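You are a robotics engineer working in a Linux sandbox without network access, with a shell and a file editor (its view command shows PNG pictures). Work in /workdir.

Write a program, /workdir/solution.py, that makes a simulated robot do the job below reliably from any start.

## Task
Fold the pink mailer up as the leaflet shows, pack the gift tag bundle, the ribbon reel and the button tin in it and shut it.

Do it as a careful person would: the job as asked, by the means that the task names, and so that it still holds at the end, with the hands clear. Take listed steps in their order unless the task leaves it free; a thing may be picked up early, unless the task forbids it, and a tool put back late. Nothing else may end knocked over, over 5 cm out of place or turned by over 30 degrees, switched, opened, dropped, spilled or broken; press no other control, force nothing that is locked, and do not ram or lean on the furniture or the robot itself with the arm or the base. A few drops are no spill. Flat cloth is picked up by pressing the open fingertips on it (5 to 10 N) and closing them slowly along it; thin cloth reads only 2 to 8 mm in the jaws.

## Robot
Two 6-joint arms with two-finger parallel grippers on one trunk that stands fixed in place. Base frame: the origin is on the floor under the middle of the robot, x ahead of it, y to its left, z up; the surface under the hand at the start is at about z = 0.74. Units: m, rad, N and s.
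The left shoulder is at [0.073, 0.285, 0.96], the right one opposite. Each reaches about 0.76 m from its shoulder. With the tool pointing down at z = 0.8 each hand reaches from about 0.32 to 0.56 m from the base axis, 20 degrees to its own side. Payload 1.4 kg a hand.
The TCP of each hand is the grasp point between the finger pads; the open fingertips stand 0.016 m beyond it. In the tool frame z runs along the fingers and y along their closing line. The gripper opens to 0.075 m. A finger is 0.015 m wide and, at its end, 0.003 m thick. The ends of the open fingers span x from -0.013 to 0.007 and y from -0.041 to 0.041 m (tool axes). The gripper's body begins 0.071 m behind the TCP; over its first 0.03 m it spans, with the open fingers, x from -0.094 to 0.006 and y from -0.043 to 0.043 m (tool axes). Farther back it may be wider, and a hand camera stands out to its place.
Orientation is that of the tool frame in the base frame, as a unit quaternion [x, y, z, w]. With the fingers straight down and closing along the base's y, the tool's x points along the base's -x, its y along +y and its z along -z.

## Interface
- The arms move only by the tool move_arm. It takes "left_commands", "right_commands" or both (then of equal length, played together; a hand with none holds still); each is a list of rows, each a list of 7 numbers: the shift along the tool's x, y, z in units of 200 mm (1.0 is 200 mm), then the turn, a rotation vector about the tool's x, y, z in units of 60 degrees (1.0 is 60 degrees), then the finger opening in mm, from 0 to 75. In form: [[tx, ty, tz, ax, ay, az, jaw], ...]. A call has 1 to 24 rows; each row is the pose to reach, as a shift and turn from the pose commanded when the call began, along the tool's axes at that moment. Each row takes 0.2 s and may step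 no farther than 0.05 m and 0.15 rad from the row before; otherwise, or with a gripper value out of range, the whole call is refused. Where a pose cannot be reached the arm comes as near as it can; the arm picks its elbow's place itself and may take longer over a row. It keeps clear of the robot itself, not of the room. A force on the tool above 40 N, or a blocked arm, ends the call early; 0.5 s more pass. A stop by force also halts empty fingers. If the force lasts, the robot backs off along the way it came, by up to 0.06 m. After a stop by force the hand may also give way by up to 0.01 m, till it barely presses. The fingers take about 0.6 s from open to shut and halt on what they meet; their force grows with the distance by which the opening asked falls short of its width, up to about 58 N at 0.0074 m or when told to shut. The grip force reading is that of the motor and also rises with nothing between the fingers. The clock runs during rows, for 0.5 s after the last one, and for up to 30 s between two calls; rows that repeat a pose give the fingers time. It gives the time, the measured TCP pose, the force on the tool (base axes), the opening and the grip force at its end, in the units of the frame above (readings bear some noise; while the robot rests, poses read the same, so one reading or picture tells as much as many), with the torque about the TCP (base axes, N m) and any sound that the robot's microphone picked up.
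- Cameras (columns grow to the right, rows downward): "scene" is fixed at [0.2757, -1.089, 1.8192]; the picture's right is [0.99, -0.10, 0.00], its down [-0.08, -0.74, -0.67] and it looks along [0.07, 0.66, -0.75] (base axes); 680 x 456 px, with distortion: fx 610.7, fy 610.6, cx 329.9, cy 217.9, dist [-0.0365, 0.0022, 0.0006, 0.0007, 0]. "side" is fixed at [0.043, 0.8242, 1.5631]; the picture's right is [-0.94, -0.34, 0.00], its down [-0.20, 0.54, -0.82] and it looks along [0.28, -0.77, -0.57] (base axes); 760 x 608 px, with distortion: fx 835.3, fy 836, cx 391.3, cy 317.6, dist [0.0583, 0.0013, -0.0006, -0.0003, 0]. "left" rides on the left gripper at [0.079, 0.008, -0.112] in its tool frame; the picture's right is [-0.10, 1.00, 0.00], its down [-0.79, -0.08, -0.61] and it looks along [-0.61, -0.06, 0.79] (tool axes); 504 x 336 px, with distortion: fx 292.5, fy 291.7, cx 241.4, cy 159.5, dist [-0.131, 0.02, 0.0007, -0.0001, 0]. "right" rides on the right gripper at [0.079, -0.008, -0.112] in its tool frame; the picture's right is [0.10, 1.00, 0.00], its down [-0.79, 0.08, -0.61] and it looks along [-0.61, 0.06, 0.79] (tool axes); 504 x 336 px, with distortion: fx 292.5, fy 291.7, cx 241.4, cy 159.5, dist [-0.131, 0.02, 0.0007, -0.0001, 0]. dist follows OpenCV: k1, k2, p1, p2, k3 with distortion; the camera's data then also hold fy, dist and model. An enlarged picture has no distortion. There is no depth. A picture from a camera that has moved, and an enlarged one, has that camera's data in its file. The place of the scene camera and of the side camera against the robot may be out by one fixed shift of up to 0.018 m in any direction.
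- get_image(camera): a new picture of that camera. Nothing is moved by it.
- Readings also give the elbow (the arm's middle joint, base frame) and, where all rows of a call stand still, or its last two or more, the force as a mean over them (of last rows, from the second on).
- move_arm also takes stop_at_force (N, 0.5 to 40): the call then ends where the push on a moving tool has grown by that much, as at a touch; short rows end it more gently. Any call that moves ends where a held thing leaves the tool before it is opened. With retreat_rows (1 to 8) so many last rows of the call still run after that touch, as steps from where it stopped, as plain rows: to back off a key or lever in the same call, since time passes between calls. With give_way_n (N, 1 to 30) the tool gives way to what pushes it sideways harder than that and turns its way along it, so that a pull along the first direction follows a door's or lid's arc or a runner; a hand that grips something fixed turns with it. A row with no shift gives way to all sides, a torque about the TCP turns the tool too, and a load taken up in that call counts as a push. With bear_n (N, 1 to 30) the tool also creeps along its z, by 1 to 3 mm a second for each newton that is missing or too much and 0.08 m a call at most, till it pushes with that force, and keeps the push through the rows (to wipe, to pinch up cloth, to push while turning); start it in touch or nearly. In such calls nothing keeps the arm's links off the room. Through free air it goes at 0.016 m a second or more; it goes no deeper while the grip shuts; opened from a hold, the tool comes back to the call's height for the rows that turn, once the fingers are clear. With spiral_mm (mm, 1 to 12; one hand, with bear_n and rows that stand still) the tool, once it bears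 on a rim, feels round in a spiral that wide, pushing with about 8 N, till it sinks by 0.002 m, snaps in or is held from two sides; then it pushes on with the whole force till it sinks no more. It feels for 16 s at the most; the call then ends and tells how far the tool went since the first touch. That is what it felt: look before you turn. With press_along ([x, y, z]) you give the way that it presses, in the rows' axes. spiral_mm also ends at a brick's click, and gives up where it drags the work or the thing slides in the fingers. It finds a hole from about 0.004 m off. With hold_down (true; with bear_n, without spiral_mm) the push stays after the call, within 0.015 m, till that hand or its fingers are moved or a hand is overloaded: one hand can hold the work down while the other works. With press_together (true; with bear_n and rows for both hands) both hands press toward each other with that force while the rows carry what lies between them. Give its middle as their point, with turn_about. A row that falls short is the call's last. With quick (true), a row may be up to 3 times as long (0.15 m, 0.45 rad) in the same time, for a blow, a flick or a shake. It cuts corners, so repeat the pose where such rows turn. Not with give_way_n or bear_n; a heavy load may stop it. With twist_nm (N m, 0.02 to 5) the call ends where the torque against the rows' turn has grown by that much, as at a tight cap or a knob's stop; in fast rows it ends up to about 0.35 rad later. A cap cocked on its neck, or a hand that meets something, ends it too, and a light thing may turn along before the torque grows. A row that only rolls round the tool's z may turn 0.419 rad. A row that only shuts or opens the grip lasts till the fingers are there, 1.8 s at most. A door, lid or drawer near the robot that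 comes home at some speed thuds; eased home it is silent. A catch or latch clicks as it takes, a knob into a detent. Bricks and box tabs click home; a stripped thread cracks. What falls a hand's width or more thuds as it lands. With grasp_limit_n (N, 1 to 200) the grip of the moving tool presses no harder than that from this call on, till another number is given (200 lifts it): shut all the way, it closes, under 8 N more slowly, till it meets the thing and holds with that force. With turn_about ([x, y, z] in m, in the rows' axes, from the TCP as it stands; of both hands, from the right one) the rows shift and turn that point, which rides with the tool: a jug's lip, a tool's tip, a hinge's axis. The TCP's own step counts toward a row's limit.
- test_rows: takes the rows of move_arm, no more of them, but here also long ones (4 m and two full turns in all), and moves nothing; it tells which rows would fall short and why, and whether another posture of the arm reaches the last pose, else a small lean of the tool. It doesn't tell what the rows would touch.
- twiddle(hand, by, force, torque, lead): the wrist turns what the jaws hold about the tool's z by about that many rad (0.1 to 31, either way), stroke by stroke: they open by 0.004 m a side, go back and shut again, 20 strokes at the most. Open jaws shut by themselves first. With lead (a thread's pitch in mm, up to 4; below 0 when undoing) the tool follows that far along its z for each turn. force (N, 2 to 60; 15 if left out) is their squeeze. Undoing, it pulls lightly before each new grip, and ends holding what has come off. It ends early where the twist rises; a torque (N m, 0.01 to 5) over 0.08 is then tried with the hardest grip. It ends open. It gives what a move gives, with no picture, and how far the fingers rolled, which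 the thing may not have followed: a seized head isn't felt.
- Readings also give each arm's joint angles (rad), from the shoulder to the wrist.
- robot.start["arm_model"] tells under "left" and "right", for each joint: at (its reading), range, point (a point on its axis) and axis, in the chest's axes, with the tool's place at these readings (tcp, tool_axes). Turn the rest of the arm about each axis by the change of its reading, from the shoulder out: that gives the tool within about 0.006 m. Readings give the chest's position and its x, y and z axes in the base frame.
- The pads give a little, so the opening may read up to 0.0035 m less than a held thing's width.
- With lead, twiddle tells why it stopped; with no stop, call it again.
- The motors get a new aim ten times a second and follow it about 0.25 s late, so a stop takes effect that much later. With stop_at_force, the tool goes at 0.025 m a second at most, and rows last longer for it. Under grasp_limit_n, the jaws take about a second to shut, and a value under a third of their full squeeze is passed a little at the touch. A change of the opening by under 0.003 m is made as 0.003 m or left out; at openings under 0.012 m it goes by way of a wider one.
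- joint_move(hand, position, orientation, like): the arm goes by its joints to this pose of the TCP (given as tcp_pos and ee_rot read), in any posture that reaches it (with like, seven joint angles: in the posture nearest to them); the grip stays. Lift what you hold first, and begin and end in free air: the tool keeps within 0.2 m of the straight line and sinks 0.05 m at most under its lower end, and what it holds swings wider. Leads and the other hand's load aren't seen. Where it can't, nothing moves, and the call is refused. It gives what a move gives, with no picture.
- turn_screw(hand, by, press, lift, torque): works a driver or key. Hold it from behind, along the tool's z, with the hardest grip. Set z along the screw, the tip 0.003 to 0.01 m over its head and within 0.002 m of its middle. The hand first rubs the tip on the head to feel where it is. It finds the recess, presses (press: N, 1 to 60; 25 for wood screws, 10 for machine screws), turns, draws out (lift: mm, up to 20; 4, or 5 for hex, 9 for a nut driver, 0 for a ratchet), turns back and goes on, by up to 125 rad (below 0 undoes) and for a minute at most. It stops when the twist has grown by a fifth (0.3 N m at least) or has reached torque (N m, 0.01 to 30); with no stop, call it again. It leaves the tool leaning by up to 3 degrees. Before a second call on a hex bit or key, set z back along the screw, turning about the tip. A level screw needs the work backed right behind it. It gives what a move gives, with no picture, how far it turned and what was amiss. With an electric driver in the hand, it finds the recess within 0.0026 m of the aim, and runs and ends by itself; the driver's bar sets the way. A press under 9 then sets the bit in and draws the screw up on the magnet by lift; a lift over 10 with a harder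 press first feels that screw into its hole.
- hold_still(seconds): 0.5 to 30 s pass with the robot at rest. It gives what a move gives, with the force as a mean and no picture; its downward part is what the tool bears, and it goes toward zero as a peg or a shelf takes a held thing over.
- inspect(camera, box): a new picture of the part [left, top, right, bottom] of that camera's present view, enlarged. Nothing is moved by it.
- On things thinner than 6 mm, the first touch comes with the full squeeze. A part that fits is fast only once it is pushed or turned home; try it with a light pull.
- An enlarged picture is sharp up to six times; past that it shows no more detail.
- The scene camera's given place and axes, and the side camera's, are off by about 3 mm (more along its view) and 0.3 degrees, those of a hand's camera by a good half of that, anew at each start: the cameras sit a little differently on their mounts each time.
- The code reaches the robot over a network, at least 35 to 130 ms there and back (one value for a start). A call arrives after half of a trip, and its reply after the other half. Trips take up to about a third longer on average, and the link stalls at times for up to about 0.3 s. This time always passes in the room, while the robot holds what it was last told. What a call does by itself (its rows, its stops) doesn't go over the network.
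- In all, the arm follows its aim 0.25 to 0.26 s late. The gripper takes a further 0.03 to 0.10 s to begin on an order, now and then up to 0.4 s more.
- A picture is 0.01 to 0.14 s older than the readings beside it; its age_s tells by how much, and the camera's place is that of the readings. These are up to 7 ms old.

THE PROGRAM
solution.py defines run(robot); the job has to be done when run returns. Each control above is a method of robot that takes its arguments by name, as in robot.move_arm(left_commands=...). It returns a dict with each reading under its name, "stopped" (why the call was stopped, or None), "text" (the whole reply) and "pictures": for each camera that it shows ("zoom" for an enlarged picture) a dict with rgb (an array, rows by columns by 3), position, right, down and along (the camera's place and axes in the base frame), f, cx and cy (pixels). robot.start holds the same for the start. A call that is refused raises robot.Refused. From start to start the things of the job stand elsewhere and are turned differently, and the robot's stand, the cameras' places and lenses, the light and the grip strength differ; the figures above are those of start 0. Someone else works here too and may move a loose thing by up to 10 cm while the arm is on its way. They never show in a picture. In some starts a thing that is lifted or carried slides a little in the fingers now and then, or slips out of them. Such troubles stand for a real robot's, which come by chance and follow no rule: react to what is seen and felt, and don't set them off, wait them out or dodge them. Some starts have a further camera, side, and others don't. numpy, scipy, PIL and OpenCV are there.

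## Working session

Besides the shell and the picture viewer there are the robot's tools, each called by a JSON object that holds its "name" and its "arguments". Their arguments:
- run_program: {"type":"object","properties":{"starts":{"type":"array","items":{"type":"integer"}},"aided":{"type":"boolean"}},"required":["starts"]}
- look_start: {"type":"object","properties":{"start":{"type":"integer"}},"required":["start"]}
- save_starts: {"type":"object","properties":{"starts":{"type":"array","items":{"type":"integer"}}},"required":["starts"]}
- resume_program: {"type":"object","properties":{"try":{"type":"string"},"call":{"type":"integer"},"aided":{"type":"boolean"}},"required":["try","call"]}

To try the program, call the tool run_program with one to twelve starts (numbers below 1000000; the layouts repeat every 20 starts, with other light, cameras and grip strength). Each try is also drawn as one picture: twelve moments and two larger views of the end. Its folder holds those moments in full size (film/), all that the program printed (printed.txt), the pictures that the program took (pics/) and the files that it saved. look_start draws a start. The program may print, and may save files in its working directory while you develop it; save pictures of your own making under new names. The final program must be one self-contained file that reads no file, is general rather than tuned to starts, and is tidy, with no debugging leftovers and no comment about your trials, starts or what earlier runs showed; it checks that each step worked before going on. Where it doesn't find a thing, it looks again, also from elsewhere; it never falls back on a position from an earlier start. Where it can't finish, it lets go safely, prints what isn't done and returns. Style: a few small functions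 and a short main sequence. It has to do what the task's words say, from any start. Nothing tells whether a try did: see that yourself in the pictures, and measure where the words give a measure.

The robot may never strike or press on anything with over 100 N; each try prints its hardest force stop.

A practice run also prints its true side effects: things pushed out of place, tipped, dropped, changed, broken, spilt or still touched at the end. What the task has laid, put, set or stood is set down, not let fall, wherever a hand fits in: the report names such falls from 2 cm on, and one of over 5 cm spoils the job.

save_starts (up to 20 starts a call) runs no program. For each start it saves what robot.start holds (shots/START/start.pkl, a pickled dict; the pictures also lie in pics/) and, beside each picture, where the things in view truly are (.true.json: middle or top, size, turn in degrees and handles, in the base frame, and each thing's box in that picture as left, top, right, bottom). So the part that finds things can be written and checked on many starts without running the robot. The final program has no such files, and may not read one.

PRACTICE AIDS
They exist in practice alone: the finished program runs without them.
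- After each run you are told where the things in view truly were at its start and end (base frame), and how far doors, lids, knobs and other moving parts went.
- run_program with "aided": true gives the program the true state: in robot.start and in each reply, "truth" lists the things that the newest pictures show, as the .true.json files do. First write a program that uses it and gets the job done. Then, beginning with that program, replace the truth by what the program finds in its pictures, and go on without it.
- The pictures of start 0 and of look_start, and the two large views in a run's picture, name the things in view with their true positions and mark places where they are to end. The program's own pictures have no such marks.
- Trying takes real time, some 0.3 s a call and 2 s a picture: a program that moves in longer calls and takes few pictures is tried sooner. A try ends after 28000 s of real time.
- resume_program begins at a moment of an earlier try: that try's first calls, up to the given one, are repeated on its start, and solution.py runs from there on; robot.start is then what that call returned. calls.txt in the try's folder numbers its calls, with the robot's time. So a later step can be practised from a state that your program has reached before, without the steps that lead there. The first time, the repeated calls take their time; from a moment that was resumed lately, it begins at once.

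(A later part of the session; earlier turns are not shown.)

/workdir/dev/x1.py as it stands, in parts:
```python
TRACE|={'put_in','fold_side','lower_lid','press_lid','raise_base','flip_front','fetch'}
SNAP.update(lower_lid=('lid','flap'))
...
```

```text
truly, parts that move: pink mailer right inner wall turns from 90 (shut) to 0 (open) degrees: 0 at the start, -0.1 to 110.3 on the way, 100 at the end; pink mailer right front ear turns from 90 (shut) to 0 (open) degrees: -0 at the start, -53.9 to 159.9 on the way, 89.4 at the end; pink mailer right wall top turns from 90 (shut) to 0 (open) degrees: -0 at the start, -0 to 89.6 on the way, 79.1 at the end; pink mailer right outer wall turns from 90 (shut) to 0 (open) degrees: -0 at the start, -0.1 to 90.5 on the way, 89.6 at the end; pink mailer left front ear turns from 90 (shut) to 0 (open) degrees: -0 at the start, -53.9 to 159.5 on the way, 92.7 at the end; pink mailer front wall turns from 90 (shut) to 0 (open) degrees: 0 at the start, 0 to 153.3 on the way, 90.3 at the end; pink mailer left outer wall turns from 90 (shut) to 0 (open) degrees: -0 at the start, -0 to 3.6 on the way, 0.5 at the end; pink mailer left wall top turns from 90 (shut) to 0 (open) degrees: -0 at the start, -0 to 2.2 on the way, 0.9 at the end
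FAILED the right side wall does not lock @ fold_sides

start 105: the program ran to its end; ended at 889 s after 681 calls; force stops 0; side effects: none; picture: runs/079_start105/film.png
truly, at the start (base frame, m): pink mailer middle [0.342, -0.164, 0.741], turned -57.0 degrees; gift tag bundle middle [0.496, 0.129, 0.748], turned -170.0 degrees; pink mailer inside top [0.345, -0.162, 0.743], turned -57.0 degrees; ribbon reel middle [0.337, -0.568, 0.748], turned -93.0 degrees; button tin middle [0.55, -0.471, 0.748], turned -31.0 degrees; pink mailer left inner wall middle [0.244, -0.014, 0.741], turned to -0.0 degrees (shut 90.0, open 0.0); pink mailer left wall top middle [0.26, -0.039, 0.741], turned to -0.0 degrees (shut 90.0, open 0.0); pink mailer left outer wall middle [0.276, -0.064, 0.741], turned to -0.0 degrees (shut 90.0, open 0.0); pink mailer left back ear middle [0.344, -0.028, 0.741], turned to 0.0 degrees (shut 90.0, open 0.0); pink mailer left front ear middle [0.216, -0.112, 0.741], turned to -0.0 degrees (shut 90.0, open 0.0); pink mailer left lid wing middle [0.416, 0.005, 0.741], turned to 0.0 degrees (shut 90.0, open 0.0); pink mailer back wall middle [0.407, -0.121, 0.741], turned to -0.0 degrees (shut 90.0, open 0.0); pink mailer right front ear middle [0.339, -0.3, 0.741], turned to -0.0 degrees (shut 90.0, open 0.0); pink mailer front wall middle [0.277, -0.207, 0.741], turned to 0.0 degrees (shut 90.0, open 0.0); pink mailer lid middle [0.471, -0.08, 0.741], turned to -0.0 degrees (shut 90.0, open 0.0); pink mailer right outer wall middle [0.407, -0.265, 0.741], turned to -0.0 degrees (shut 90.0, open 0.0)
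truly, at the end (base frame, m): pink mailer middle [0.504, 0.022, 0.741], turned -50.0 degrees; gift tag bundle middle [0.497, 0.017, 0.751], turned -141.0 degrees; ribbon reel middle [0.462, 0.064, 0.751], turned 35.0 degrees; button tin middle [0.528, -0.022, 0.751], turned 98.0 degrees; pink mailer left lid wing middle [0.457, 0.086, 0.822], turned to 97.3 degrees (shut 90.0, open 0.0); pink mailer left wall top middle [0.446, 0.091, 0.795], turned to 81.3 degrees (shut 90.0, open 0.0); pink mailer left outer wall middle [0.444, 0.094, 0.768], turned to 89.5 degrees (shut 90.0, open 0.0); pink mailer left inner wall middle [0.448, 0.088, 0.77], turned to 97.9 degrees (shut 90.0, open 0.0); pink mailer left back ear middle [0.468, 0.11, 0.767], turned to 89.4 degrees (shut 90.0, open 0.0); pink mailer right front ear middle [0.538, -0.066, 0.767], turned to 89.4 degrees (shut 90.0, open 0.0); pink mailer right lid wing middle [0.558, -0.036, 0.822], turned to 97.7 degrees (shut 90.0, open 0.0); pink mailer right wall top middle [0.561, -0.047, 0.794], turned to 91.5 degrees (shut 90.0, open 0.0); pink mailer tuck flap middle [0.481, 0.003, 0.859], turned to 85.3 degrees (shut 90.0, open 0.0); pink mailer right outer wall middle [0.563, -0.05, 0.768], turned to 89.5 degrees (shut 90.0, open 0.0); pink mailer right inner wall middle [0.559, -0.045, 0.769], turned to 87.7 degrees (shut 90.0, open 0.0); pink mailer front wall middle [0.464, -0.011, 0.768], turned to 89.2 degrees (shut 90.0, open 0.0)
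truly, parts that move: pink mailer left inner wall turns from 90 (shut) to 0 (open) degrees: -0 at the start, -1.1 to 109.7 on the way, 97.9 at the end; pink mailer left wall top turns from 90 (shut) to 0 (open) degrees: -0 at the start, -1.3 to 98.7 on the way, 81.3 at the end; pink mailer left outer wall turns from 90 (shut) to 0 (open) degrees: -0 at the start, -0 to 90.5 on the way, 89.5 at the end; pink mailer left back ear turns from 90 (shut) to 0 (open) degrees: 0 at the start, -41.5 to 152.7 on the way, 89.4 at the end; pink mailer left front ear turns from 90 (shut) to 0 (open) degrees: -0 at the start, -49.2 to 160 on the way, 89.4 at the end; pink mailer left lid wing turns from 90 (shut) to 0 (open) degrees: 0 at the start, -28.4 to 172 on the way, 97.3 at the end; pink mailer back wall turns from 90 (shut) to 0 (open) degrees: -0 at the start, -0 to 151 on the way, 89.8 at the end; pink mailer right front ear turns from 90 (shut) to 0 (open) degrees: -0 at the start, -49.2 to 162.2 on the way, 89.4 at the end
FAILED the lid does not stay shut @ shut/shut

start 107: the program ran to its end; ended at 869 s after 664 calls; force stops 0; side effects: none; picture: runs/079_start107/film.png
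truly, at the start (base frame, m): pink mailer middle [0.439, -0.23, 0.741], turned -99.0 degrees; gift tag bundle middle [0.649, 0.013, 0.748], turned -175.0 degrees; pink mailer inside top [0.443, -0.23, 0.743], turned -99.0 degrees; ribbon reel middle [0.337, -0.422, 0.748], turned 146.0 degrees; button tin middle [0.465, -0.52, 0.748], turned 70.0 degrees; pink mailer right front ear middle [0.346, -0.329, 0.741], turned to -0.0 degrees (shut 90.0, open 0.0); pink mailer right wall top middle [0.416, -0.378, 0.741], turned to -0.0 degrees (shut 90.0, open 0.0); pink mailer right inner wall middle [0.411, -0.406, 0.741], turned to -0.0 degrees (shut 90.0, open 0.0); pink mailer right outer wall middle [0.42, -0.348, 0.741], turned to -0.0 degrees (shut 90.0, open 0.0); pink mailer right back ear middle [0.497, -0.353, 0.741], turned to 0.0 degrees (shut 90.0, open 0.0); pink mailer front wall middle [0.362, -0.218, 0.741], turned to 0.0 degrees (shut 90.0, open 0.0); pink mailer left front ear middle [0.381, -0.107, 0.741], turned to -0.0 degrees (shut 90.0, open 0.0); pink mailer back wall middle [0.516, -0.242, 0.741], turned to -0.0 degrees (shut 90.0, open 0.0); pink mailer right lid wing middle [0.577, -0.354, 0.741], turned to 0.0 degrees (shut 90.0, open 0.0); pink mailer left inner wall middle [0.467, -0.053, 0.741], turned to 0.0 degrees (shut 90.0, open 0.0); pink mailer left wall top middle [0.462, -0.082, 0.741], turned to 0.0 degrees (shut 90.0, open 0.0)
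truly, at the end (base frame, m): pink mailer middle [0.495, 0.007, 0.741], turned -56.0 degrees; gift tag bundle middle [0.488, 0.005, 0.751], turned -146.0 degrees; pink mailer inside top [0.498, 0.009, 0.743], turned -56.0 degrees; ribbon reel middle [0.457, 0.051, 0.751], turned -89.0 degrees; button tin middle [0.514, -0.037, 0.751], turned -167.0 degrees; pink mailer right lid wing middle [0.539, -0.06, 0.813], turned to 97.8 degrees (shut 90.0, open 0.0); pink mailer right wall top middle [0.545, -0.068, 0.794], turned to 92.8 degrees (shut 90.0, open 0.0); pink mailer tuck flap middle [0.459, -0.018, 0.847], turned to 75.4 degrees (shut 90.0, open 0.0); pink mailer left lid wing middle [0.451, 0.072, 0.813], turned to 97.6 degrees (shut 90.0, open 0.0); pink mailer left wall top middle [0.445, 0.081, 0.794], turned to 93.3 degrees (shut 90.0, open 0.0); pink mailer right outer wall middle [0.547, -0.071, 0.768], turned to 89.5 degrees (shut 90.0, open 0.0); pink mailer right inner wall middle [0.543, -0.065, 0.768], turned to 86.4 degrees (shut 90.0, open 0.0); pink mailer left outer wall middle [0.443, 0.084, 0.768], turned to 89.5 degrees (shut 90.0, open 0.0); pink mailer left inner wall middle [0.447, 0.078, 0.768], turned to 86.0 degrees (shut 90.0, open 0.0); pink mailer front wall middle [0.452, -0.022, 0.768], turned to 90.6 degrees (shut 90.0, open 0.0); pink mailer lid middle [0.506, 0.014, 0.827], turned to 48.0 degrees (shut 90.0, open 0.0)
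truly, parts that move: pink mailer right front ear turns from 90 (shut) to 0 (open) degrees: -0 at the start, -50.5 to 158.4 on the way, 89.4 at the end; pink mailer right wall top turns from 90 (shut) to 0 (open) degrees: -0 at the start, -0 to 93.8 on the way, 92.8 at the end; pink mailer right inner wall turns from 90 (shut) to 0 (open) degrees: -0 at the start, -0 to 105.3 on the way, 86.4 at the end; pink mailer right outer wall turns from 90 (shut) to 0 (open) degrees: -0 at the start, -0 to 90.6 on the way, 89.5 at the end; pink mailer right back ear turns from 90 (shut) to 0 (open) degrees: 0 at the start, -20.8 to 158.5 on the way, 89.4 at the end; pink mailer front wall turns from 90 (shut) to 0 (open) degrees: 0 at the start, 0 to 154.1 on the way, 90.6 at the end; pink mailer left front ear turns from 90 (shut) to 0 (open) degrees: -0 at the start, -50.5 to 159.7 on the way, 89.4 at the end; pink mailer back wall turns from 90 (shut) to 0 (open) degrees: -0 at the start, -0 to 149.6 on the way, 91.1 at the end
FAILED the lid does not stay shut @ shut/shut

start 109: the program ran to its end; ended at 946 s after 725 calls; force stops 1, the hardest at 40 N; side effects: none; picture: runs/079_start109/film.png
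truly, at the start (base frame, m): pink mailer middle [0.492, 0.074, 0.741], turned -134.0 degrees; gift tag bundle middle [0.577, 0.423, 0.748], turned -75.0 degrees; pink mailer inside top [0.494, 0.071, 0.743], turned -134.0 degrees; ribbon reel middle [0.42, -0.248, 0.748], turned -19.0 degrees; button tin middle [0.509, -0.257, 0.748], turned -154.0 degrees; pink mailer right inner wall middle [0.368, -0.055, 0.741], turned to 0.0 degrees (shut 90.0, open 0.0); pink mailer right wall top middle [0.388, -0.034, 0.741], turned to -0.0 degrees (shut 90.0, open 0.0); pink mailer right outer wall middle [0.408, -0.013, 0.741], turned to -0.0 degrees (shut 90.0, open 0.0); pink mailer right front ear middle [0.359, 0.046, 0.741], turned to -0.0 degrees (shut 90.0, open 0.0); pink mailer right back ear middle [0.469, -0.06, 0.741], turned to 0.0 degrees (shut 90.0, open 0.0); pink mailer right lid wing middle [0.533, -0.107, 0.741], turned to 0.0 degrees (shut 90.0, open 0.0); pink mailer front wall middle [0.436, 0.128, 0.741], turned to 0.0 degrees (shut 90.0, open 0.0); pink mailer back wall middle [0.548, 0.02, 0.741], turned to -0.0 degrees (shut 90.0, open 0.0); pink mailer left front ear middle [0.514, 0.208, 0.741], turned to -0.0 degrees (shut 90.0, open 0.0); pink mailer lid middle [0.603, -0.033, 0.741], turned to -0.0 degrees (shut 90.0, open 0.0); pink mailer left outer wall middle [0.575, 0.16, 0.741], turned to -0.0 degrees (shut 90.0, open 0.0)
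truly, at the end (base frame, m): pink mailer middle [0.471, 0.001, 0.741], turned -63.0 degrees; gift tag bundle middle [0.477, 0.004, 0.751], turned 27.0 degrees; pink mailer inside top [0.474, 0.003, 0.743], turned -63.0 degrees; ribbon reel middle [0.443, 0.047, 0.751], turned 102.0 degrees; button tin middle [0.492, -0.042, 0.751], turned -39.0 degrees; pink mailer left lid wing middle [0.436, 0.073, 0.816], turned to 97.4 degrees (shut 90.0, open 0.0); pink mailer left wall top middle [0.43, 0.082, 0.794], turned to 93.6 degrees (shut 90.0, open 0.0); pink mailer left outer wall middle [0.428, 0.085, 0.768], turned to 89.5 degrees (shut 90.0, open 0.0); pink mailer left inner wall middle [0.431, 0.078, 0.768], turned to 85.6 degrees (shut 90.0, open 0.0); pink mailer right lid wing middle [0.508, -0.069, 0.816], turned to 97.4 degrees (shut 90.0, open 0.0); pink mailer right wall top middle [0.512, -0.079, 0.795], turned to 87.9 degrees (shut 90.0, open 0.0); pink mailer right front ear middle [0.486, -0.092, 0.767], turned to 89.4 degrees (shut 90.0, open 0.0); pink mailer right outer wall middle [0.513, -0.082, 0.768], turned to 89.5 degrees (shut 90.0, open 0.0); pink mailer right inner wall middle [0.51, -0.076, 0.769], turned to 91.3 degrees (shut 90.0, open 0.0); pink mailer tuck flap middle [0.436, -0.016, 0.85], turned to 81.4 degrees (shut 90.0, open 0.0); pink mailer lid middle [0.484, 0.008, 0.829], turned to 45.4 degrees (shut 90.0, open 0.0)
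truly, parts that move: pink mailer right inner wall turns from 90 (shut) to 0 (open) degrees: 0 at the start, -0.4 to 109.8 on the way, 91.3 at the end; pink mailer right wall top turns from 90 (shut) to 0 (open) degrees: -0 at the start, -0.6 to 90.6 on the way, 87.9 at the end; pink mailer right outer wall turns from 90 (shut) to 0 (open) degrees: -0 at the start, -0 to 90.6 on the way, 89.5 at the end; pink mailer right front ear turns from 90 (shut) to 0 (open) degrees: -0 at the start, -50.9 to 158.8 on the way, 89.4 at the end; pink mailer right back ear turns from 90 (shut) to 0 (open) degrees: 0 at the start, -21.1 to 161.5 on the way, 89.4 at the end; pink mailer right lid wing turns from 90 (shut) to 0 (open) degrees: 0 at the start, 0 to 172 on the way, 97.4 at the end; pink mailer front wall turns from 90 (shut) to 0 (open) degrees: 0 at the start, 0 to 154.2 on the way, 89.9 at the end; pink mailer back wall turns from 90 (shut) to 0 (open) degrees: -0 at the start, -0 to 149.9 on the way, 90.5 at the end
FAILED the lid does not stay shut @ shut/shut

start 112: the program ran to its end; ended at 872 s after 727 calls; force stops 0; side effects: none; picture: runs/079_start112/film.png
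truly, at the start (base frame, m): pink mailer middle [0.432, 0.024, 0.741], turned -67.0 degrees; gift tag bundle middle [0.373, 0.301, 0.748], turned -13.0 degrees; pink mailer inside top [0.435, 0.026, 0.743], turned -67.0 degrees; ribbon reel middle [0.617, -0.293, 0.748], turned -128.0 degrees; button tin middle [0.396, -0.285, 0.748], turned -16.0 degrees; pink mailer left front ear middle [0.317, 0.097, 0.741], turned to -0.0 degrees (shut 90.0, open 0.0); pink mailer left outer wall middle [0.384, 0.134, 0.741], turned to -0.0 degrees (shut 90.0, open 0.0); pink mailer left wall top middle [0.372, 0.162, 0.741], turned to -0.0 degrees (shut 90.0, open 0.0); pink mailer left inner wall middle [0.361, 0.188, 0.741], turned to -0.0 degrees (shut 90.0, open 0.0); pink mailer front wall middle [0.36, -0.007, 0.741], turned to 0.0 degrees (shut 90.0, open 0.0); pink mailer left back ear middle [0.458, 0.157, 0.741], turned to 0.0 degrees (shut 90.0, open 0.0); pink mailer back wall middle [0.503, 0.055, 0.741], turned to -0.0 degrees (shut 90.0, open 0.0); pink mailer right front ear middle [0.406, -0.109, 0.741], turned to -0.0 degrees (shut 90.0, open 0.0); pink mailer left lid wing middle [0.534, 0.178, 0.741], turned to 0.0 degrees (shut 90.0, open 0.0); pink mailer right outer wall middle [0.479, -0.086, 0.741], turned to -0.0 degrees (shut 90.0, open 0.0); pink mailer lid middle [0.574, 0.085, 0.741], turned to -0.0 degrees (shut 90.0, open 0.0)
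truly, at the end (base frame, m): pink mailer middle [0.526, 0.029, 0.741], turned -45.0 degrees; gift tag bundle middle [0.516, 0.03, 0.751], turned 46.0 degrees; ribbon reel middle [0.479, 0.065, 0.751], turned 9.0 degrees; button tin middle [0.548, -0.005, 0.751], turned 118.0 degrees; pink mailer left lid wing middle [0.471, 0.086, 0.818], turned to 97.6 degrees (shut 90.0, open 0.0); pink mailer left wall top middle [0.462, 0.092, 0.795], turned to 82.0 degrees (shut 90.0, open 0.0); pink mailer left outer wall middle [0.46, 0.095, 0.768], turned to 89.5 degrees (shut 90.0, open 0.0); pink mailer left inner wall middle [0.465, 0.09, 0.77], turned to 97.2 degrees (shut 90.0, open 0.0); pink mailer tuck flap middle [0.502, 0.004, 0.851], turned to 87.2 degrees (shut 90.0, open 0.0); pink mailer right front ear middle [0.57, -0.055, 0.766], turned to 89.5 degrees (shut 90.0, open 0.0); pink mailer right lid wing middle [0.585, -0.025, 0.818], turned to 97.1 degrees (shut 90.0, open 0.0); pink mailer right wall top middle [0.591, -0.034, 0.795], turned to 79.7 degrees (shut 90.0, open 0.0); pink mailer front wall middle [0.49, -0.007, 0.768], turned to 90.5 degrees (shut 90.0, open 0.0); pink mailer right inner wall middle [0.588, -0.031, 0.77], turned to 99.4 degrees (shut 90.0, open 0.0); pink mailer right outer wall middle [0.593, -0.036, 0.768], turned to 89.6 degrees (shut 90.0, open 0.0); pink mailer lid middle [0.538, 0.041, 0.831], turned to 43.2 degrees (shut 90.0, open 0.0)
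truly, parts that move: pink mailer left front ear turns from 90 (shut) to 0 (open) degrees: -0 at the start, -50.5 to 159.1 on the way, 89.4 at the end; pink mailer left outer wall turns from 90 (shut) to 0 (open) degrees: -0 at the start, -0 to 90.5 on the way, 89.5 at the end; pink mailer left wall top turns from 90 (shut) to 0 (open) degrees: -0 at the start, -0 to 99.4 on the way, 82 at the end; pink mailer left inner wall turns from 90 (shut) to 0 (open) degrees: -0 at the start, -0 to 108.8 on the way, 97.2 at the end; pink mailer front wall turns from 90 (shut) to 0 (open) degrees: 0 at the start, 0 to 154.1 on the way, 90.5 at the end; pink mailer left back ear turns from 90 (shut) to 0 (open) degrees: 0 at the start, -38.6 to 148.9 on the way, 89.4 at the end; pink mailer back wall turns from 90 (shut) to 0 (open) degrees: -0 at the start, -0 to 150.5 on the way, 90.6 at the end; pink mailer right front ear turns from 90 (shut) to 0 (open) degrees: -0 at the start, -50.5 to 161.4 on the way, 89.5 at the end
FAILED the lid does not stay shut @ shut/shut

start 113: the program ran to its end; ended at 477 s after 318 calls; force stops 0; side effects: mailer front is still touched; picture: runs/079_start113/film.png
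truly, at the start (base frame, m): pink mailer middle [0.382, 0.0, 0.741], turned -118.0 degrees; gift tag bundle middle [0.508, 0.306, 0.748], turned 60.0 degrees; pink mailer inside top [0.386, -0.002, 0.743], turned -118.0 degrees; ribbon reel middle [0.377, -0.276, 0.748], turned -35.0 degrees; button tin middle [0.462, -0.257, 0.748], turned 83.0 degrees; pink mailer right inner wall middle [0.297, -0.158, 0.741], turned to 0.0 degrees (shut 90.0, open 0.0); pink mailer right wall top middle [0.311, -0.132, 0.741], turned to 0.0 degrees (shut 90.0, open 0.0); pink mailer right back ear middle [0.397, -0.135, 0.741], turned to 0.0 degrees (shut 90.0, open 0.0); pink mailer right outer wall middle [0.325, -0.106, 0.741], turned to -0.0 degrees (shut 90.0, open 0.0); pink mailer left front ear middle [0.368, 0.135, 0.741], turned to -0.0 degrees (shut 90.0, open 0.0); pink mailer front wall middle [0.314, 0.037, 0.741], turned to 0.0 degrees (shut 90.0, open 0.0); pink mailer right lid wing middle [0.471, -0.163, 0.741], turned to 0.0 degrees (shut 90.0, open 0.0); pink mailer left outer wall middle [0.439, 0.105, 0.741], turned to -0.0 degrees (shut 90.0, open 0.0); pink mailer right front ear middle [0.262, -0.063, 0.741], turned to -0.0 degrees (shut 90.0, open 0.0); pink mailer left wall top middle [0.453, 0.132, 0.741], turned to -0.0 degrees (shut 90.0, open 0.0); pink mailer left inner wall middle [0.467, 0.157, 0.741], turned to 0.0 degrees (shut 90.0, open 0.0)
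truly, at the end (base frame, m): pink mailer middle [0.409, 0.001, 0.741], turned -90.0 degrees; gift tag bundle middle [0.508, 0.306, 0.748], turned 60.0 degrees; pink mailer inside top [0.413, 0.001, 0.743], turned -90.0 degrees; ribbon reel middle [0.373, -0.331, 0.748], turned -35.0 degrees; button tin middle [0.454, -0.333, 0.748], turned 83.0 degrees; pink mailer left front ear middle [0.38, 0.089, 0.766], turned to 95.0 degrees (shut 90.0, open 0.0); pink mailer front wall middle [0.358, 0.001, 0.768], turned to 91.5 degrees (shut 90.0, open 0.0); pink mailer left back ear middle [0.439, 0.093, 0.767], turned to 85.6 degrees (shut 90.0, open 0.0); pink mailer left outer wall middle [0.409, 0.121, 0.742], turned to 0.5 degrees (shut 90.0, open 0.0); pink mailer back wall middle [0.461, 0.001, 0.768], turned to 88.0 degrees (shut 90.0, open 0.0); pink mailer left wall top middle [0.409, 0.151, 0.742], turned to 0.7 degrees (shut 90.0, open 0.0); pink mailer right wall top middle [0.408, -0.126, 0.787], turned to 26.2 degrees (shut 90.0, open 0.0); pink mailer lid middle [0.464, 0.001, 0.844], turned to -0.7 degrees (shut 90.0, open 0.0); pink mailer left lid wing middle [0.467, 0.102, 0.845], turned to -8.0 degrees (shut 90.0, open 0.0); pink mailer right inner wall middle [0.408, -0.102, 0.799], turned to 81.1 degrees (shut 90.0, open 0.0); pink mailer right front ear middle [0.38, -0.089, 0.766], turned to 89.2 degrees (shut 90.0, open 0.0)
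truly, parts that move: pink mailer right inner wall turns from 90 (shut) to 0 (open) degrees: 0 at the start, 0 to 137.2 on the way, 81.1 at the end; pink mailer right wall top turns from 90 (shut) to 0 (open) degrees: 0 at the start, -8.3 to 70.2 on the way, 26.2 at the end; pink mailer right back ear turns from 90 (shut) to 0 (open) degrees: 0 at the start, -21.1 to 157 on the way, 89.3 at the end; pink mailer right outer wall turns from 90 (shut) to 0 (open) degrees: -0 at the start, -0 to 91 on the way, 52 at the end; pink mailer left front ear turns from 90 (shut) to 0 (open) degrees: -0 at the start, -49.6 to 161.9 on the way, 95 at the end; pink mailer front wall turns from 90 (shut) to 0 (open) degrees: 0 at the start, 0 to 153.8 on the way, 91.5 at the end; pink mailer right lid wing turns from 90 (shut) to 0 (open) degrees: 0 at the start, -5 to 3.4 on the way, -1.4 at the end; pink mailer left outer wall turns from 90 (shut) to 0 (open) degrees: -0 at the start, -0 to 5.7 on the way, 0.5 at the end
FAILED the right side wall does not lock @ fold_sides

start 114: the program ran to its end; ended at 849 s after 618 calls; force stops 0; side effects: none; picture: runs/079_start114/film.png
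truly, at the start (base frame, m): pink mailer middle [0.426, -0.118, 0.741], turned -80.0 degrees; gift tag bundle middle [0.507, 0.2, 0.748], turned -51.0 degrees; pink mailer inside top [0.43, -0.117, 0.743], turned -80.0 degrees; ribbon reel middle [0.472, -0.445, 0.748], turned 38.0 degrees; button tin middle [0.36, -0.364, 0.748], turned -28.0 degrees; pink mailer left front ear middle [0.332, -0.02, 0.741], turned to -0.0 degrees (shut 90.0, open 0.0); pink mailer left inner wall middle [0.396, 0.059, 0.741], turned to -0.0 degrees (shut 90.0, open 0.0); pink mailer left wall top middle [0.401, 0.03, 0.741], turned to -0.0 degrees (shut 90.0, open 0.0); pink mailer left outer wall middle [0.406, 0.001, 0.741], turned to -0.0 degrees (shut 90.0, open 0.0); pink mailer front wall middle [0.349, -0.13, 0.741], turned to 0.0 degrees (shut 90.0, open 0.0); pink mailer right front ear middle [0.369, -0.241, 0.741], turned to -0.0 degrees (shut 90.0, open 0.0); pink mailer left back ear middle [0.483, 0.006, 0.741], turned to 0.0 degrees (shut 90.0, open 0.0); pink mailer right wall top middle [0.451, -0.265, 0.741], turned to -0.0 degrees (shut 90.0, open 0.0); pink mailer right outer wall middle [0.446, -0.236, 0.741], turned to -0.0 degrees (shut 90.0, open 0.0); pink mailer right inner wall middle [0.456, -0.294, 0.741], turned to 0.0 degrees (shut 90.0, open 0.0); pink mailer back wall middle [0.503, -0.105, 0.741], turned to -0.0 degrees (shut 90.0, open 0.0)
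truly, at the end (base frame, m): pink mailer middle [0.412, -0.035, 0.741], turned -72.0 degrees; gift tag bundle middle [0.414, -0.032, 0.751], turned 17.0 degrees; pink mailer inside top [0.416, -0.033, 0.743], turned -72.0 degrees; ribbon reel middle [0.39, 0.016, 0.751], turned 148.0 degrees; button tin middle [0.423, -0.082, 0.751], turned 78.0 degrees; pink mailer right lid wing middle [0.436, -0.11, 0.812], turned to 97.8 degrees (shut 90.0, open 0.0); pink mailer right wall top middle [0.44, -0.121, 0.794], turned to 93.4 degrees (shut 90.0, open 0.0); pink mailer left wall top middle [0.384, 0.051, 0.795], turned to 80.5 degrees (shut 90.0, open 0.0); pink mailer left lid wing middle [0.387, 0.041, 0.812], turned to 97.5 degrees (shut 90.0, open 0.0); pink mailer right outer wall middle [0.441, -0.124, 0.768], turned to 89.5 degrees (shut 90.0, open 0.0); pink mailer right inner wall middle [0.439, -0.117, 0.768], turned to 85.8 degrees (shut 90.0, open 0.0); pink mailer left outer wall middle [0.383, 0.054, 0.768], turned to 89.5 degrees (shut 90.0, open 0.0); pink mailer left inner wall middle [0.385, 0.048, 0.77], turned to 98.6 degrees (shut 90.0, open 0.0); pink mailer tuck flap middle [0.369, -0.049, 0.847], turned to 69.1 degrees (shut 90.0, open 0.0); pink mailer lid middle [0.424, -0.031, 0.827], turned to 49.5 degrees (shut 90.0, open 0.0); pink mailer front wall middle [0.363, -0.05, 0.768], turned to 90.2 degrees (shut 90.0, open 0.0)
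truly, parts that move: pink mailer left front ear turns from 90 (shut) to 0 (open) degrees: -0 at the start, -50.1 to 160.3 on the way, 89.4 at the end; pink mailer left inner wall turns from 90 (shut) to 0 (open) degrees: -0 at the start, -0 to 108.8 on the way, 98.6 at the end; pink mailer left wall top turns from 90 (shut) to 0 (open) degrees: -0 at the start, -0.3 to 99.3 on the way, 80.5 at the end; pink mailer left outer wall turns from 90 (shut) to 0 (open) degrees: -0 at the start, -0 to 90.5 on the way, 89.5 at the end; pink mailer front wall turns from 90 (shut) to 0 (open) degrees: 0 at the start, 0 to 153.9 on the way, 90.2 at the end; pink mailer right front ear turns from 90 (shut) to 0 (open) degrees: -0 at the start, -50.1 to 158.3 on the way, 89.4 at the end; pink mailer left back ear turns from 90 (shut) to 0 (open) degrees: 0 at the start, -36.6 to 152.4 on the way, 89.4 at the end; pink mailer right wall top turns from 90 (shut) to 0 (open) degrees: -0 at the start, -0 to 94.7 on the way, 93.4 at the end
FAILED the lid does not stay shut @ shut/shut

start 117: the program ran to its end; ended at 802 s after 579 calls; force stops 0; side effects: none; picture: runs/079_start117/film.png
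truly, at the start (base frame, m): pink mailer middle [0.398, 0.02, 0.741], turned -106.0 degrees; gift tag bundle middle [0.631, 0.214, 0.748], turned 74.0 degrees; pink mailer inside top [0.402, 0.019, 0.743], turned -106.0 degrees; ribbon reel middle [0.408, -0.301, 0.748], turned -34.0 degrees; button tin middle [0.663, -0.326, 0.748], turned 83.0 degrees; pink mailer left front ear middle [0.354, 0.149, 0.741], turned to -0.0 degrees (shut 90.0, open 0.0); pink mailer front wall middle [0.323, 0.041, 0.741], turned to 0.0 degrees (shut 90.0, open 0.0); pink mailer left outer wall middle [0.43, 0.136, 0.741], turned to -0.0 degrees (shut 90.0, open 0.0); pink mailer left wall top middle [0.438, 0.164, 0.741], turned to -0.0 degrees (shut 90.0, open 0.0); pink mailer left inner wall middle [0.446, 0.192, 0.741], turned to -0.0 degrees (shut 90.0, open 0.0); pink mailer right front ear middle [0.294, -0.067, 0.741], turned to -0.0 degrees (shut 90.0, open 0.0); pink mailer right inner wall middle [0.35, -0.152, 0.741], turned to -0.0 degrees (shut 90.0, open 0.0); pink mailer left back ear middle [0.502, 0.108, 0.741], turned to 0.0 degrees (shut 90.0, open 0.0); pink mailer right wall top middle [0.358, -0.124, 0.741], turned to -0.0 degrees (shut 90.0, open 0.0); pink mailer back wall middle [0.473, -0.001, 0.741], turned to -0.0 degrees (shut 90.0, open 0.0); pink mailer right outer wall middle [0.366, -0.095, 0.741], turned to -0.0 degrees (shut 90.0, open 0.0)
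truly, at the end (base frame, m): pink mailer middle [0.419, 0.0, 0.741], turned -91.0 degrees; pink mailer right wall top middle [0.417, -0.09, 0.794], turned to 92.4 degrees (shut 90.0, open 0.0); pink mailer left wall top middle [0.42, 0.091, 0.795], turned to 83.2 degrees (shut 90.0, open 0.0); pink mailer right outer wall middle [0.417, -0.093, 0.768], turned to 89.5 degrees (shut 90.0, open 0.0); pink mailer right front ear middle [0.388, -0.089, 0.767], turned to 89.4 degrees (shut 90.0, open 0.0); pink mailer left outer wall middle [0.42, 0.094, 0.768], turned to 89.5 degrees (shut 90.0, open 0.0); pink mailer right inner wall middle [0.417, -0.086, 0.769], turned to 86.8 degrees (shut 90.0, open 0.0); pink mailer right lid wing middle [0.418, -0.079, 0.773], turned to 97.7 degrees (shut 90.0, open 0.0); pink mailer left inner wall middle [0.42, 0.087, 0.77], turned to 96.0 degrees (shut 90.0, open 0.0); pink mailer left lid wing middle [0.421, 0.08, 0.773], turned to 96.4 degrees (shut 90.0, open 0.0); pink mailer left back ear middle [0.449, 0.09, 0.766], turned to 89.4 degrees (shut 90.0, open 0.0); pink mailer lid middle [0.419, 0.0, 0.792], turned to 91.2 degrees (shut 90.0, open 0.0); pink mailer tuck flap middle [0.37, 0.001, 0.767], turned to 88.3 degrees (shut 90.0, open 0.0); pink mailer front wall middle [0.367, 0.001, 0.768], turned to 89.3 degrees (shut 90.0, open 0.0); pink mailer back wall middle [0.47, 0.0, 0.768], turned to 91.2 degrees (shut 90.0, open 0.0); mailer leaflet middle [0.794, -0.006, 0.873], turned -90.0 degrees
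truly, parts that move: pink mailer left front ear turns from 90 (shut) to 0 (open) degrees: -0 at the start, -51.9 to 158.7 on the way, 89.4 at the end; pink mailer front wall turns from 90 (shut) to 0 (open) degrees: 0 at the start, 0 to 154.5 on the way, 89.3 at the end; pink mailer left outer wall turns from 90 (shut) to 0 (open) degrees: -0 at the start, -0 to 90.5 on the way, 89.5 at the end; pink mailer left wall top turns from 90 (shut) to 0 (open) degrees: -0 at the start, -0 to 99.4 on the way, 83.2 at the end; pink mailer left inner wall turns from 90 (shut) to 0 (open) degrees: -0 at the start, -0 to 109.7 on the way, 96 at the end; pink mailer right front ear turns from 90 (shut) to 0 (open) degrees: -0 at the start, -51.9 to 160.8 on the way, 89.4 at the end; pink mailer right inner wall turns from 90 (shut) to 0 (open) degrees: -0 at the start, -0.3 to 110.8 on the way, 86.8 at the end; pink mailer left back ear turns from 90 (shut) to 0 (open) degrees: 0 at the start, -38.7 to 152.4 on the way, 89.4 at the end
done

start 118: the program ran to its end; ended at 290 s after 252 calls; force stops 0; side effects: none; picture: runs/079_start118/film.png
truly, at the start (base frame, m): pink mailer middle [0.274, 0.033, 0.741], turned -74.0 degrees; gift tag bundle middle [0.354, 0.294, 0.748], turned 140.0 degrees; pink mailer inside top [0.278, 0.034, 0.743], turned -74.0 degrees; ribbon reel middle [0.241, -0.234, 0.748], turned 152.0 degrees; button tin middle [0.258, -0.353, 0.748], turned 28.0 degrees; pink mailer left back ear middle [0.316, 0.163, 0.741], turned to 0.0 degrees (shut 90.0, open 0.0); pink mailer right inner wall middle [0.325, -0.138, 0.741], turned to 0.0 degrees (shut 90.0, open 0.0); pink mailer back wall middle [0.349, 0.055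, 0.741], turned to -0.0 degrees (shut 90.0, open 0.0); pink mailer right wall top middle [0.316, -0.11, 0.741], turned to -0.0 degrees (shut 90.0, open 0.0); pink mailer left outer wall middle [0.241, 0.149, 0.741], turned to -0.0 degrees (shut 90.0, open 0.0); pink mailer left lid wing middle [0.395, 0.174, 0.741], turned to 0.0 degrees (shut 90.0, open 0.0); pink mailer left wall top middle [0.232, 0.177, 0.741], turned to -0.0 degrees (shut 90.0, open 0.0); pink mailer lid middle [0.423, 0.077, 0.741], turned to -0.0 degrees (shut 90.0, open 0.0); pink mailer right outer wall middle [0.308, -0.082, 0.741], turned to -0.0 degrees (shut 90.0, open 0.0); pink mailer left inner wall middle [0.224, 0.205, 0.741], turned to -0.0 degrees (shut 90.0, open 0.0); pink mailer right back ear middle [0.379, -0.053, 0.741], turned to 0.0 degrees (shut 90.0, open 0.0)
truly, at the end (base frame, m): pink mailer middle [0.321, -0.002, 0.749], turned -34.0 degrees; gift tag bundle middle [0.363, 0.328, 0.748], turned 139.0 degrees; pink mailer inside top [0.324, 0.001, 0.75], turned -34.0 degrees; ribbon reel middle [0.373, -0.329, 0.748], turned 154.0 degrees; pink mailer right inner wall middle [0.469, -0.103, 0.751], turned to -0.0 degrees (shut 90.0, open 0.0); pink mailer left back ear middle [0.271, 0.124, 0.742], turned to 0.3 degrees (shut 90.0, open 0.0); pink mailer right wall top middle [0.445, -0.087, 0.75], turned to 0.6 degrees (shut 90.0, open 0.0); pink mailer right front ear middle [0.373, -0.125, 0.771], turned to 0.4 degrees (shut 90.0, open 0.0); pink mailer left outer wall middle [0.222, 0.066, 0.75], turned to 1.2 degrees (shut 90.0, open 0.0); pink mailer right outer wall middle [0.42, -0.07, 0.75], turned to 0.6 degrees (shut 90.0, open 0.0); pink mailer left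 wall top middle [0.197, 0.082, 0.75], turned to -1.1 degrees (shut 90.0, open 0.0); pink mailer back wall middle [0.365, 0.062, 0.742], turned to 8.4 degrees (shut 90.0, open 0.0); pink mailer left lid wing middle [0.325, 0.183, 0.742], turned to 0.4 degrees (shut 90.0, open 0.0); pink mailer left inner wall middle [0.174, 0.099, 0.75], turned to -1.2 degrees (shut 90.0, open 0.0); pink mailer left front ear middle [0.188, 0.002, 0.77], turned to 0.2 degrees (shut 90.0, open 0.0); pink mailer lid middle [0.408, 0.125, 0.742], turned to 0.8 degrees (shut 90.0, open 0.0)
truly, parts that move: pink mailer left back ear turns from 90 (shut) to 0 (open) degrees: 0 at the start, 0 to 0.3 on the way, 0.3 at the end; pink mailer right inner wall turns from 90 (shut) to 0 (open) degrees: 0 at the start, 0 to 0 on the way, -0 at the end; pink mailer back wall turns from 90 (shut) to 0 (open) degrees: -0 at the start, -0 to 8.4 on the way, 8.4 at the end; pink mailer right wall top turns from 90 (shut) to 0 (open) degrees: -0 at the start, -0 to 0.7 on the way, 0.6 at the end; pink mailer left outer wall turns from 90 (shut) to 0 (open) degrees: -0 at the start, -0 to 1.2 on the way, 1.2 at the end; pink mailer left lid wing turns from 90 (shut) to 0 (open) degrees: 0 at the start, 0 to 0.4 on the way, 0.4 at the end; pink mailer left wall top turns from 90 (shut) to 0 (open) degrees: -0 at the start, -1.2 to 0.7 on the way, -1.1 at the end; pink mailer lid turns from 90 (shut) to 0 (open) degrees: -0 at the start, -0 to 0.9 on the way, 0.8 at the end
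FAILED the back crease does not give @ fold_walls

start 119: the program ran to its end; ended at 915 s after 672 calls; force stops 0; side effects: none; picture: runs/079_start119/film.png
truly, at the start (base frame, m): pink mailer middle [0.366, 0.072, 0.741], turned -89.0 degrees; gift tag bundle middle [0.468, 0.291, 0.748], turned 164.0 degrees; pink mailer inside top [0.37, 0.072, 0.743], turned -89.0 degrees; ribbon reel middle [0.29, -0.251, 0.748], turned -34.0 degrees; button tin middle [0.565, -0.272, 0.748], turned -165.0 degrees; pink mailer right inner wall middle [0.369, -0.107, 0.741], turned to 0.0 degrees (shut 90.0, open 0.0); pink mailer right wall top middle [0.368, -0.078, 0.741], turned to -0.0 degrees (shut 90.0, open 0.0); pink mailer right front ear middle [0.291, -0.041, 0.741], turned to -0.0 degrees (shut 90.0, open 0.0); pink mailer right outer wall middle [0.368, -0.048, 0.741], turned to -0.0 degrees (shut 90.0, open 0.0); pink mailer front wall middle [0.288, 0.071, 0.741], turned to 0.0 degrees (shut 90.0, open 0.0); pink mailer left front ear middle [0.288, 0.183, 0.741], turned to -0.0 degrees (shut 90.0, open 0.0); pink mailer right back ear middle [0.444, -0.039, 0.741], turned to 0.0 degrees (shut 90.0, open 0.0); pink mailer left outer wall middle [0.364, 0.192, 0.741], turned to -0.0 degrees (shut 90.0, open 0.0); pink mailer left wall top middle [0.364, 0.222, 0.741], turned to -0.0 degrees (shut 90.0, open 0.0); pink mailer back wall middle [0.444, 0.073, 0.741], turned to -0.0 degrees (shut 90.0, open 0.0); pink mailer left back ear middle [0.441, 0.185, 0.741], turned to 0.0 degrees (shut 90.0, open 0.0)
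truly, at the end (base frame, m): pink mailer middle [0.517, 0.023, 0.741], turned -47.0 degrees; gift tag bundle middle [0.509, 0.016, 0.751], turned -138.0 degrees; ribbon reel middle [0.473, 0.062, 0.751], turned 58.0 degrees; button tin middle [0.545, -0.017, 0.751], turned -32.0 degrees; pink mailer left lid wing middle [0.467, 0.085, 0.823], turned to 97.2 degrees (shut 90.0, open 0.0); pink mailer left wall top middle [0.455, 0.088, 0.795], turned to 83.3 degrees (shut 90.0, open 0.0); pink mailer left outer wall middle [0.453, 0.091, 0.768], turned to 89.5 degrees (shut 90.0, open 0.0); pink mailer left inner wall middle [0.458, 0.085, 0.77], turned to 95.9 degrees (shut 90.0, open 0.0); pink mailer left back ear middle [0.477, 0.108, 0.767], turned to 89.4 degrees (shut 90.0, open 0.0); pink mailer right front ear middle [0.558, -0.063, 0.767], turned to 89.4 degrees (shut 90.0, open 0.0); pink mailer tuck flap middle [0.497, 0.003, 0.86], turned to 87.2 degrees (shut 90.0, open 0.0); pink mailer right lid wing middle [0.576, -0.031, 0.823], turned to 97.5 degrees (shut 90.0, open 0.0); pink mailer right wall top middle [0.579, -0.043, 0.795], turned to 89.1 degrees (shut 90.0, open 0.0); pink mailer front wall middle [0.48, -0.013, 0.768], turned to 89.1 degrees (shut 90.0, open 0.0); pink mailer right outer wall middle [0.582, -0.045, 0.768], turned to 89.5 degrees (shut 90.0, open 0.0); pink mailer right inner wall middle [0.577, -0.04, 0.769], turned to 90.1 degrees (shut 90.0, open 0.0)
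truly, parts that move: pink mailer right inner wall turns from 90 (shut) to 0 (open) degrees: 0 at the start, 0 to 108.9 on the way, 90.1 at the end; pink mailer right wall top turns from 90 (shut) to 0 (open) degrees: -0 at the start, -0 to 91.2 on the way, 89.1 at the end; pink mailer right front ear turns from 90 (shut) to 0 (open) degrees: -0 at the start, -51.3 to 159.5 on the way, 89.4 at the end; pink mailer right outer wall turns from 90 (shut) to 0 (open) degrees: -0 at the start, -0 to 90.6 on the way, 89.5 at the end; pink mailer front wall turns from 90 (shut) to 0 (open) degrees: 0 at the start, 0 to 154.3 on the way, 89.1 at the end; pink mailer left front ear turns from 90 (shut) to 0 (open) degrees: -0 at the start, -51.3 to 158.9 on the way, 89.4 at the end; pink mailer right back ear turns from 90 (shut) to 0 (open) degrees: 0 at the start, -20.3 to 160.3 on the way, 89.4 at the end; pink mailer left outer wall turns from 90 (shut) to 0 (open) degrees: -0 at the start, -0 to 90.5 on the way, 89.5 at the end
done
```

```bash
cd /workdir/runs; for s in 102 105 107 109 112 114 117 119; do echo "== $s"; sed -n '/shut the lid/,$p' 079_start$s/log.txt | grep -v "CK\|pinched" | head -12 | cut -c1-150 | sed 's/ t[LR]=.*//; s/lower_lid//g' ; done
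```

```text
== 102
 672 ~:1325 R (-24 -31 82) e(-5 -6 -12) F(2 -0 5) w30.9
 674 snap  lid=52 flap=144 (-17.9 -3.4 2.7)
 686 look /look (411.4 -3.2 2.6) moved(-18.9 -2.9 2.6) err(-0.9 0.5 -0.1) lid=52/52 flap=133/144
 687 ~:1331 R (-31 -25 64) e(13 -0 15) F(-2 -3 15) w57.5
 689 snap  lid=74 flap=101 (-4.1 -1.3 0.1)
 690 ~:1332 R (-35 -25 57) e(9 0 8) F(-2 -2 22) w57.8
 692 snap  lid=81 flap=97 (-4.1 -1.3 0.1)
 693 ~:1335 R (-56 -70 126) e(1 -0 1) F(-0 2 -4) w57.5
 695 snap  lid=45 flap=85 (-16.5 -8.7 -4.9)
 700 look close/look (395.0 -11.7 -1.8) moved(-16.8 -7.7 -4.4) err(-0.3 0.9 0.5) lid=44/45 flap=86/85
 703 ~:1325 R (-27 -30 81) e(-5 -5 -11) F(1 1 5) w30.0
 705 snap  lid=68 flap=90 (20.3 -0.4 4.5)
== 105
 555 ~:1325 R (-23 -31 82) e(-4 -6 -12) F(1 0 5) w31.1
 557 snap  lid=53 flap=144 (-16.9 -5.4 1.4)
 569 look /look (419.8 -7.4 1.8) moved(-16.8 -4.8 1.4) err(0.1 0.6 -0.1) lid=53/53 flap=132/144
 570 ~:1331 R (-29 -25 65) e(15 0 17) F(-2 -3 17) w57.7
 572 snap  lid=74 flap=102 (-4.1 -0.4 0.1)
 573 ~:1332 R (-33 -27 60) e(11 -2 12) F(-0 -5 24) w57.7
 575 snap  lid=74 flap=101 (-4.1 -0.4 0.1)
 576 ~:1335 R (-57 -69 125) e(1 1 0) F(1 3 -2) w58.0
 578 snap  lid=42 flap=85 (-23.6 -13.8 -2.9)
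 583 look close/look (397.3 -21.7 -0.6) moved(-22.9 -13.6 -2.4) err(0.7 0.2 0.5) lid=42/42 flap=86/85
 586 ~:1325 R (-28 -32 78) e(-6 -7 -13) F(3 1 5) w31.1
 588 snap  lid=42 flap=85 (34.3 3.1 9.5)
== 107
 525 ~:1325 R (-24 -32 81) e(-5 -7 -13) F(1 0 5) w30.8
 527 snap  lid=52 flap=144 (-17.9 -3.4 2.4)
 539 look /look (420.5 -4.7 1.6) moved(-18.4 -2.8 1.6) err(-0.5 0.6 -0.7) lid=52/52 flap=134/144
 540 ~:1331 R (-9 -21 71) e(35 4 23) F(-0 -1 13) w56.8
 542 snap  lid=48 flap=122 (-3.5 0.5 -0.3)
 543 ~:1332 R (-23 -22 56) e(21 3 7) F(1 -2 15) w57.6
 545 snap  lid=75 flap=122 (-5.5 0.6 -0.3)
 546 ~:1335 R (-60 -70 124) e(-2 -0 -1) F(-1 0 -4) w59.2
 548 snap  lid=41 flap=85 (-26.8 -14.0 1.7)
 561 look close/look (394.3 -19.5 2.8) moved(-26.6 -14.0 1.2) err(0.2 -0.1 -0.5) lid=40/? flap=86/85
 564 ~:1325 R (-27 -31 80) e(-5 -6 -11) F(1 0 5) w31.2
 566 snap  lid=52 flap=87 (27.9 0.9 8.5)
== 109
 596 ~:1325 R (-24 -33 81) e(-7 -8 -15) F(1 -1 5) w31.1
 598 snap  lid=49 flap=144 (-24.3 -5.8 2.4)
 610 look /look (429.1 -5.3 3.1) moved(-25.8 -3.8 3.1) err(-1.4 2.0 0.7) lid=48/49 flap=134/144
 611 ~:1331 R (-13 -21 70) e(31 4 21) F(-3 -2 13) w58.3
 613 snap  lid=36 flap=118 (-19.4 2.3 2.3)
 614 ~:1332 R (-17 -21 67) e(27 4 19) F(-2 -4 20) w58.7
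 616 snap  lid=36 flap=118 (-19.4 2.3 2.3)
 617 STOP close/ stopped in row 7 (right hand): the held thing left the tool;
 618 ~:1335 R (-55 -69 129) e(2 1 3) F(-2 1 -3) w57.8
 620 snap  lid=22 flap=79 (-56.8 -19.3 1.3)
 633 look close/look (376.6 -31.1 6.8) moved(-53.7 -23.0 3.7) err(-0.8 -1.4 0.4) lid=22/? flap=79/79
 636 ~:1325 R (-23 -30 86) e(-4 -5 -8) F(2 -0 7) w31.3
== 112
 577 ~:1325 R (-23 -32 82) e(-6 -7 -13) F(1 0 5) w29.6
 579 snap  lid=51 flap=146 (-17.7 -8.7 1.3)
 591 look /look (423.3 -8.3 1.8) moved(-18.4 -8.4 1.5) err(-0.7 0.3 0.2) lid=52/51 flap=132/146
 592 ~:1331 R (-26 -20 60) e(18 5 11) F(-0 -2 11) w58.8
 594 snap  lid=74 flap=108 (-5.4 -1.1 -0.2)
 595 ~:1332 R (-30 -22 56) e(14 3 8) F(2 1 15) w59.0
 597 snap  lid=75 flap=107 (-5.4 -1.1 -0.2)
 598 ~:1335 R (-58 -68 126) e(-0 2 1) F(0 2 -3) w59.2
 600 snap  lid=43 flap=87 (-24.8 -12.4 -1.2)
 613 look close/look (399.1 -21.5 1.3) moved(-24.6 -12.5 -0.6) err(0.2 -0.1 0.6) lid=43/43 flap=88/87
 616 ~:1325 R (-30 -33 76) e(-8 -8 -16) F(2 -1 5) w30.3
 618 snap  lid=42 flap=87 (31.9 4.2 9.4)
== 114
 505 ~:1325 R (-24 -31 81) e(-7 -6 -14) F(1 0 6) w30.9
 507 snap  lid=48 flap=146 (-27.9 -4.0 3.3)
 519 look /look (410.4 -6.9 3.5) moved(-28.6 -4.3 3.3) err(-0.7 -0.3 0.1) lid=48/48 flap=135/146
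 520 ~:1331 R (-12 -22 69) e(32 3 21) F(0 -3 14) w58.2
 522 snap  lid=36 flap=118 (-16.3 0.2 1.9)
 523 ~:1332 R (-17 -24 65) e(27 1 17) F(1 -2 22) w58.2
 525 snap  lid=37 flap=118 (-16.3 0.2 1.9)
 526 STOP close/ stopped in row 7 (right hand): the held thing left the tool;
 527 ~:1335 R (-54 -69 129) e(3 1 4) F(-2 -0 -2) w57.5
 529 snap  lid=20 flap=80 (-57.6 -22.6 -0.1)
 542 look close/look (360.6 -37.7 7.4) moved(-51.7 -27.6 3.8) err(0.2 0.3 -0.1) lid=20/20 flap=80/80
 545 ~:1325 R (-23 -29 85) e(-3 -4 -9) F(2 0 6) w31.2
== 117
 528 ~:1325 R (-21 -30 85) e(-3 -5 -10) F(1 0 5) w29.3
 530 snap  lid=51 flap=147 (-13.1 -1.5 1.5)
 542 look /look (425.7 -1.6 1.2) moved(-13.9 -1.5 1.1) err(-0.7 -0.0 -0.4) lid=51/51 flap=138/147
 543 ~:1331 R (-33 -26 52) e(9 -1 1) F(1 1 6) w58.5
 545 snap  lid=91 flap=89 (-4.3 0.1 -0.6)
 546 ~:1332 R (-37 -28 49) e(6 -3 -1) F(7 5 7) w58.9
 548 snap  lid=91 flap=89 (-5.3 0.1 -0.6)
 549 ~:1335 R (-54 -69 128) e(2 1 1) F(-1 2 -4) w58.5
 551 snap  lid=91 flap=89 (-6.3 0.1 -1.6)
 556 look close/look (418.6 -2.4 -0.4) moved(-7.1 -0.7 -1.6) err(-0.8 -0.8 0.1) lid=84/91 flap=86/89
 557 ~press_lid:1340 R (-36 4 106) e(-4 4 -4) F(1 0 4) w0.0
 558 ~press_lid:1341 R (-41 -5 54) e(-9 -5 -2) F(0 1 12) w0.0
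== 119
 530 ~:1325 R (-22 -33 83) e(-5 -8 -12) F(0 0 5) w29.4
 532 snap  lid=51 flap=146 (-17.5 -3.6 1.6)
 544 look /look (423.4 -4.6 1.0) moved(-17.1 -2.9 1.2) err(0.4 0.7 -0.4) lid=50/51 flap=136/146
 545 ~:1331 R (-28 -25 65) e(16 0 17) F(-3 -4 17) w58.2
 547 snap  lid=72 flap=102 (-5.4 1.3 0.4)
 548 ~:1332 R (-33 -28 59) e(11 -3 11) F(1 -2 22) w58.2
 550 snap  lid=72 flap=102 (-6.4 1.4 0.4)
 551 ~:1335 R (-57 -67 126) e(1 3 1) F(-0 2 -4) w58.5
 553 snap  lid=41 flap=87 (-23.5 -11.5 -2.6)
 566 look close/look (400.6 -17.9 -2.4) moved(-23.0 -12.9 -3.4) err(0.5 -1.4 -0.8) lid=41/41 flap=88/?
 569 ~:1325 R (-27 -30 83) e(-4 -5 -8) F(0 0 6) w30.9
 571 snap  lid=65 flap=95 (17.5 0.3 4.8)
```

```bash
cd /workdir/runs; ls 079_start105/pics | sed -n '/^05[5-9]/p' | tr '\n' ' ' | cut -c1-900; echo; ls 079_start105/pics | tail -5; ls 079_start105/pics | wc -l; sed -n 565,580p 079_start105/calls.txt | cut -c1-160
```

```text
725_zoom.png
726_scene.json
726_scene.png
727_side.json
727_side.png
650
565 790.0 s get_image
566 790.5 s inspect
567 790.6 s inspect
568 790.8 s get_image
569 790.8 s get_image
570 795.9 s move_arm
571 796.0 s inspect
572 796.1 s inspect
573 798.0 s move_arm
574 798.1 s inspect
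575 798.2 s inspect
576 800.4 s move_arm
577 800.5 s inspect
578 800.6 s inspect
579 802.5 s move_arm
580 802.5 s inspect
```

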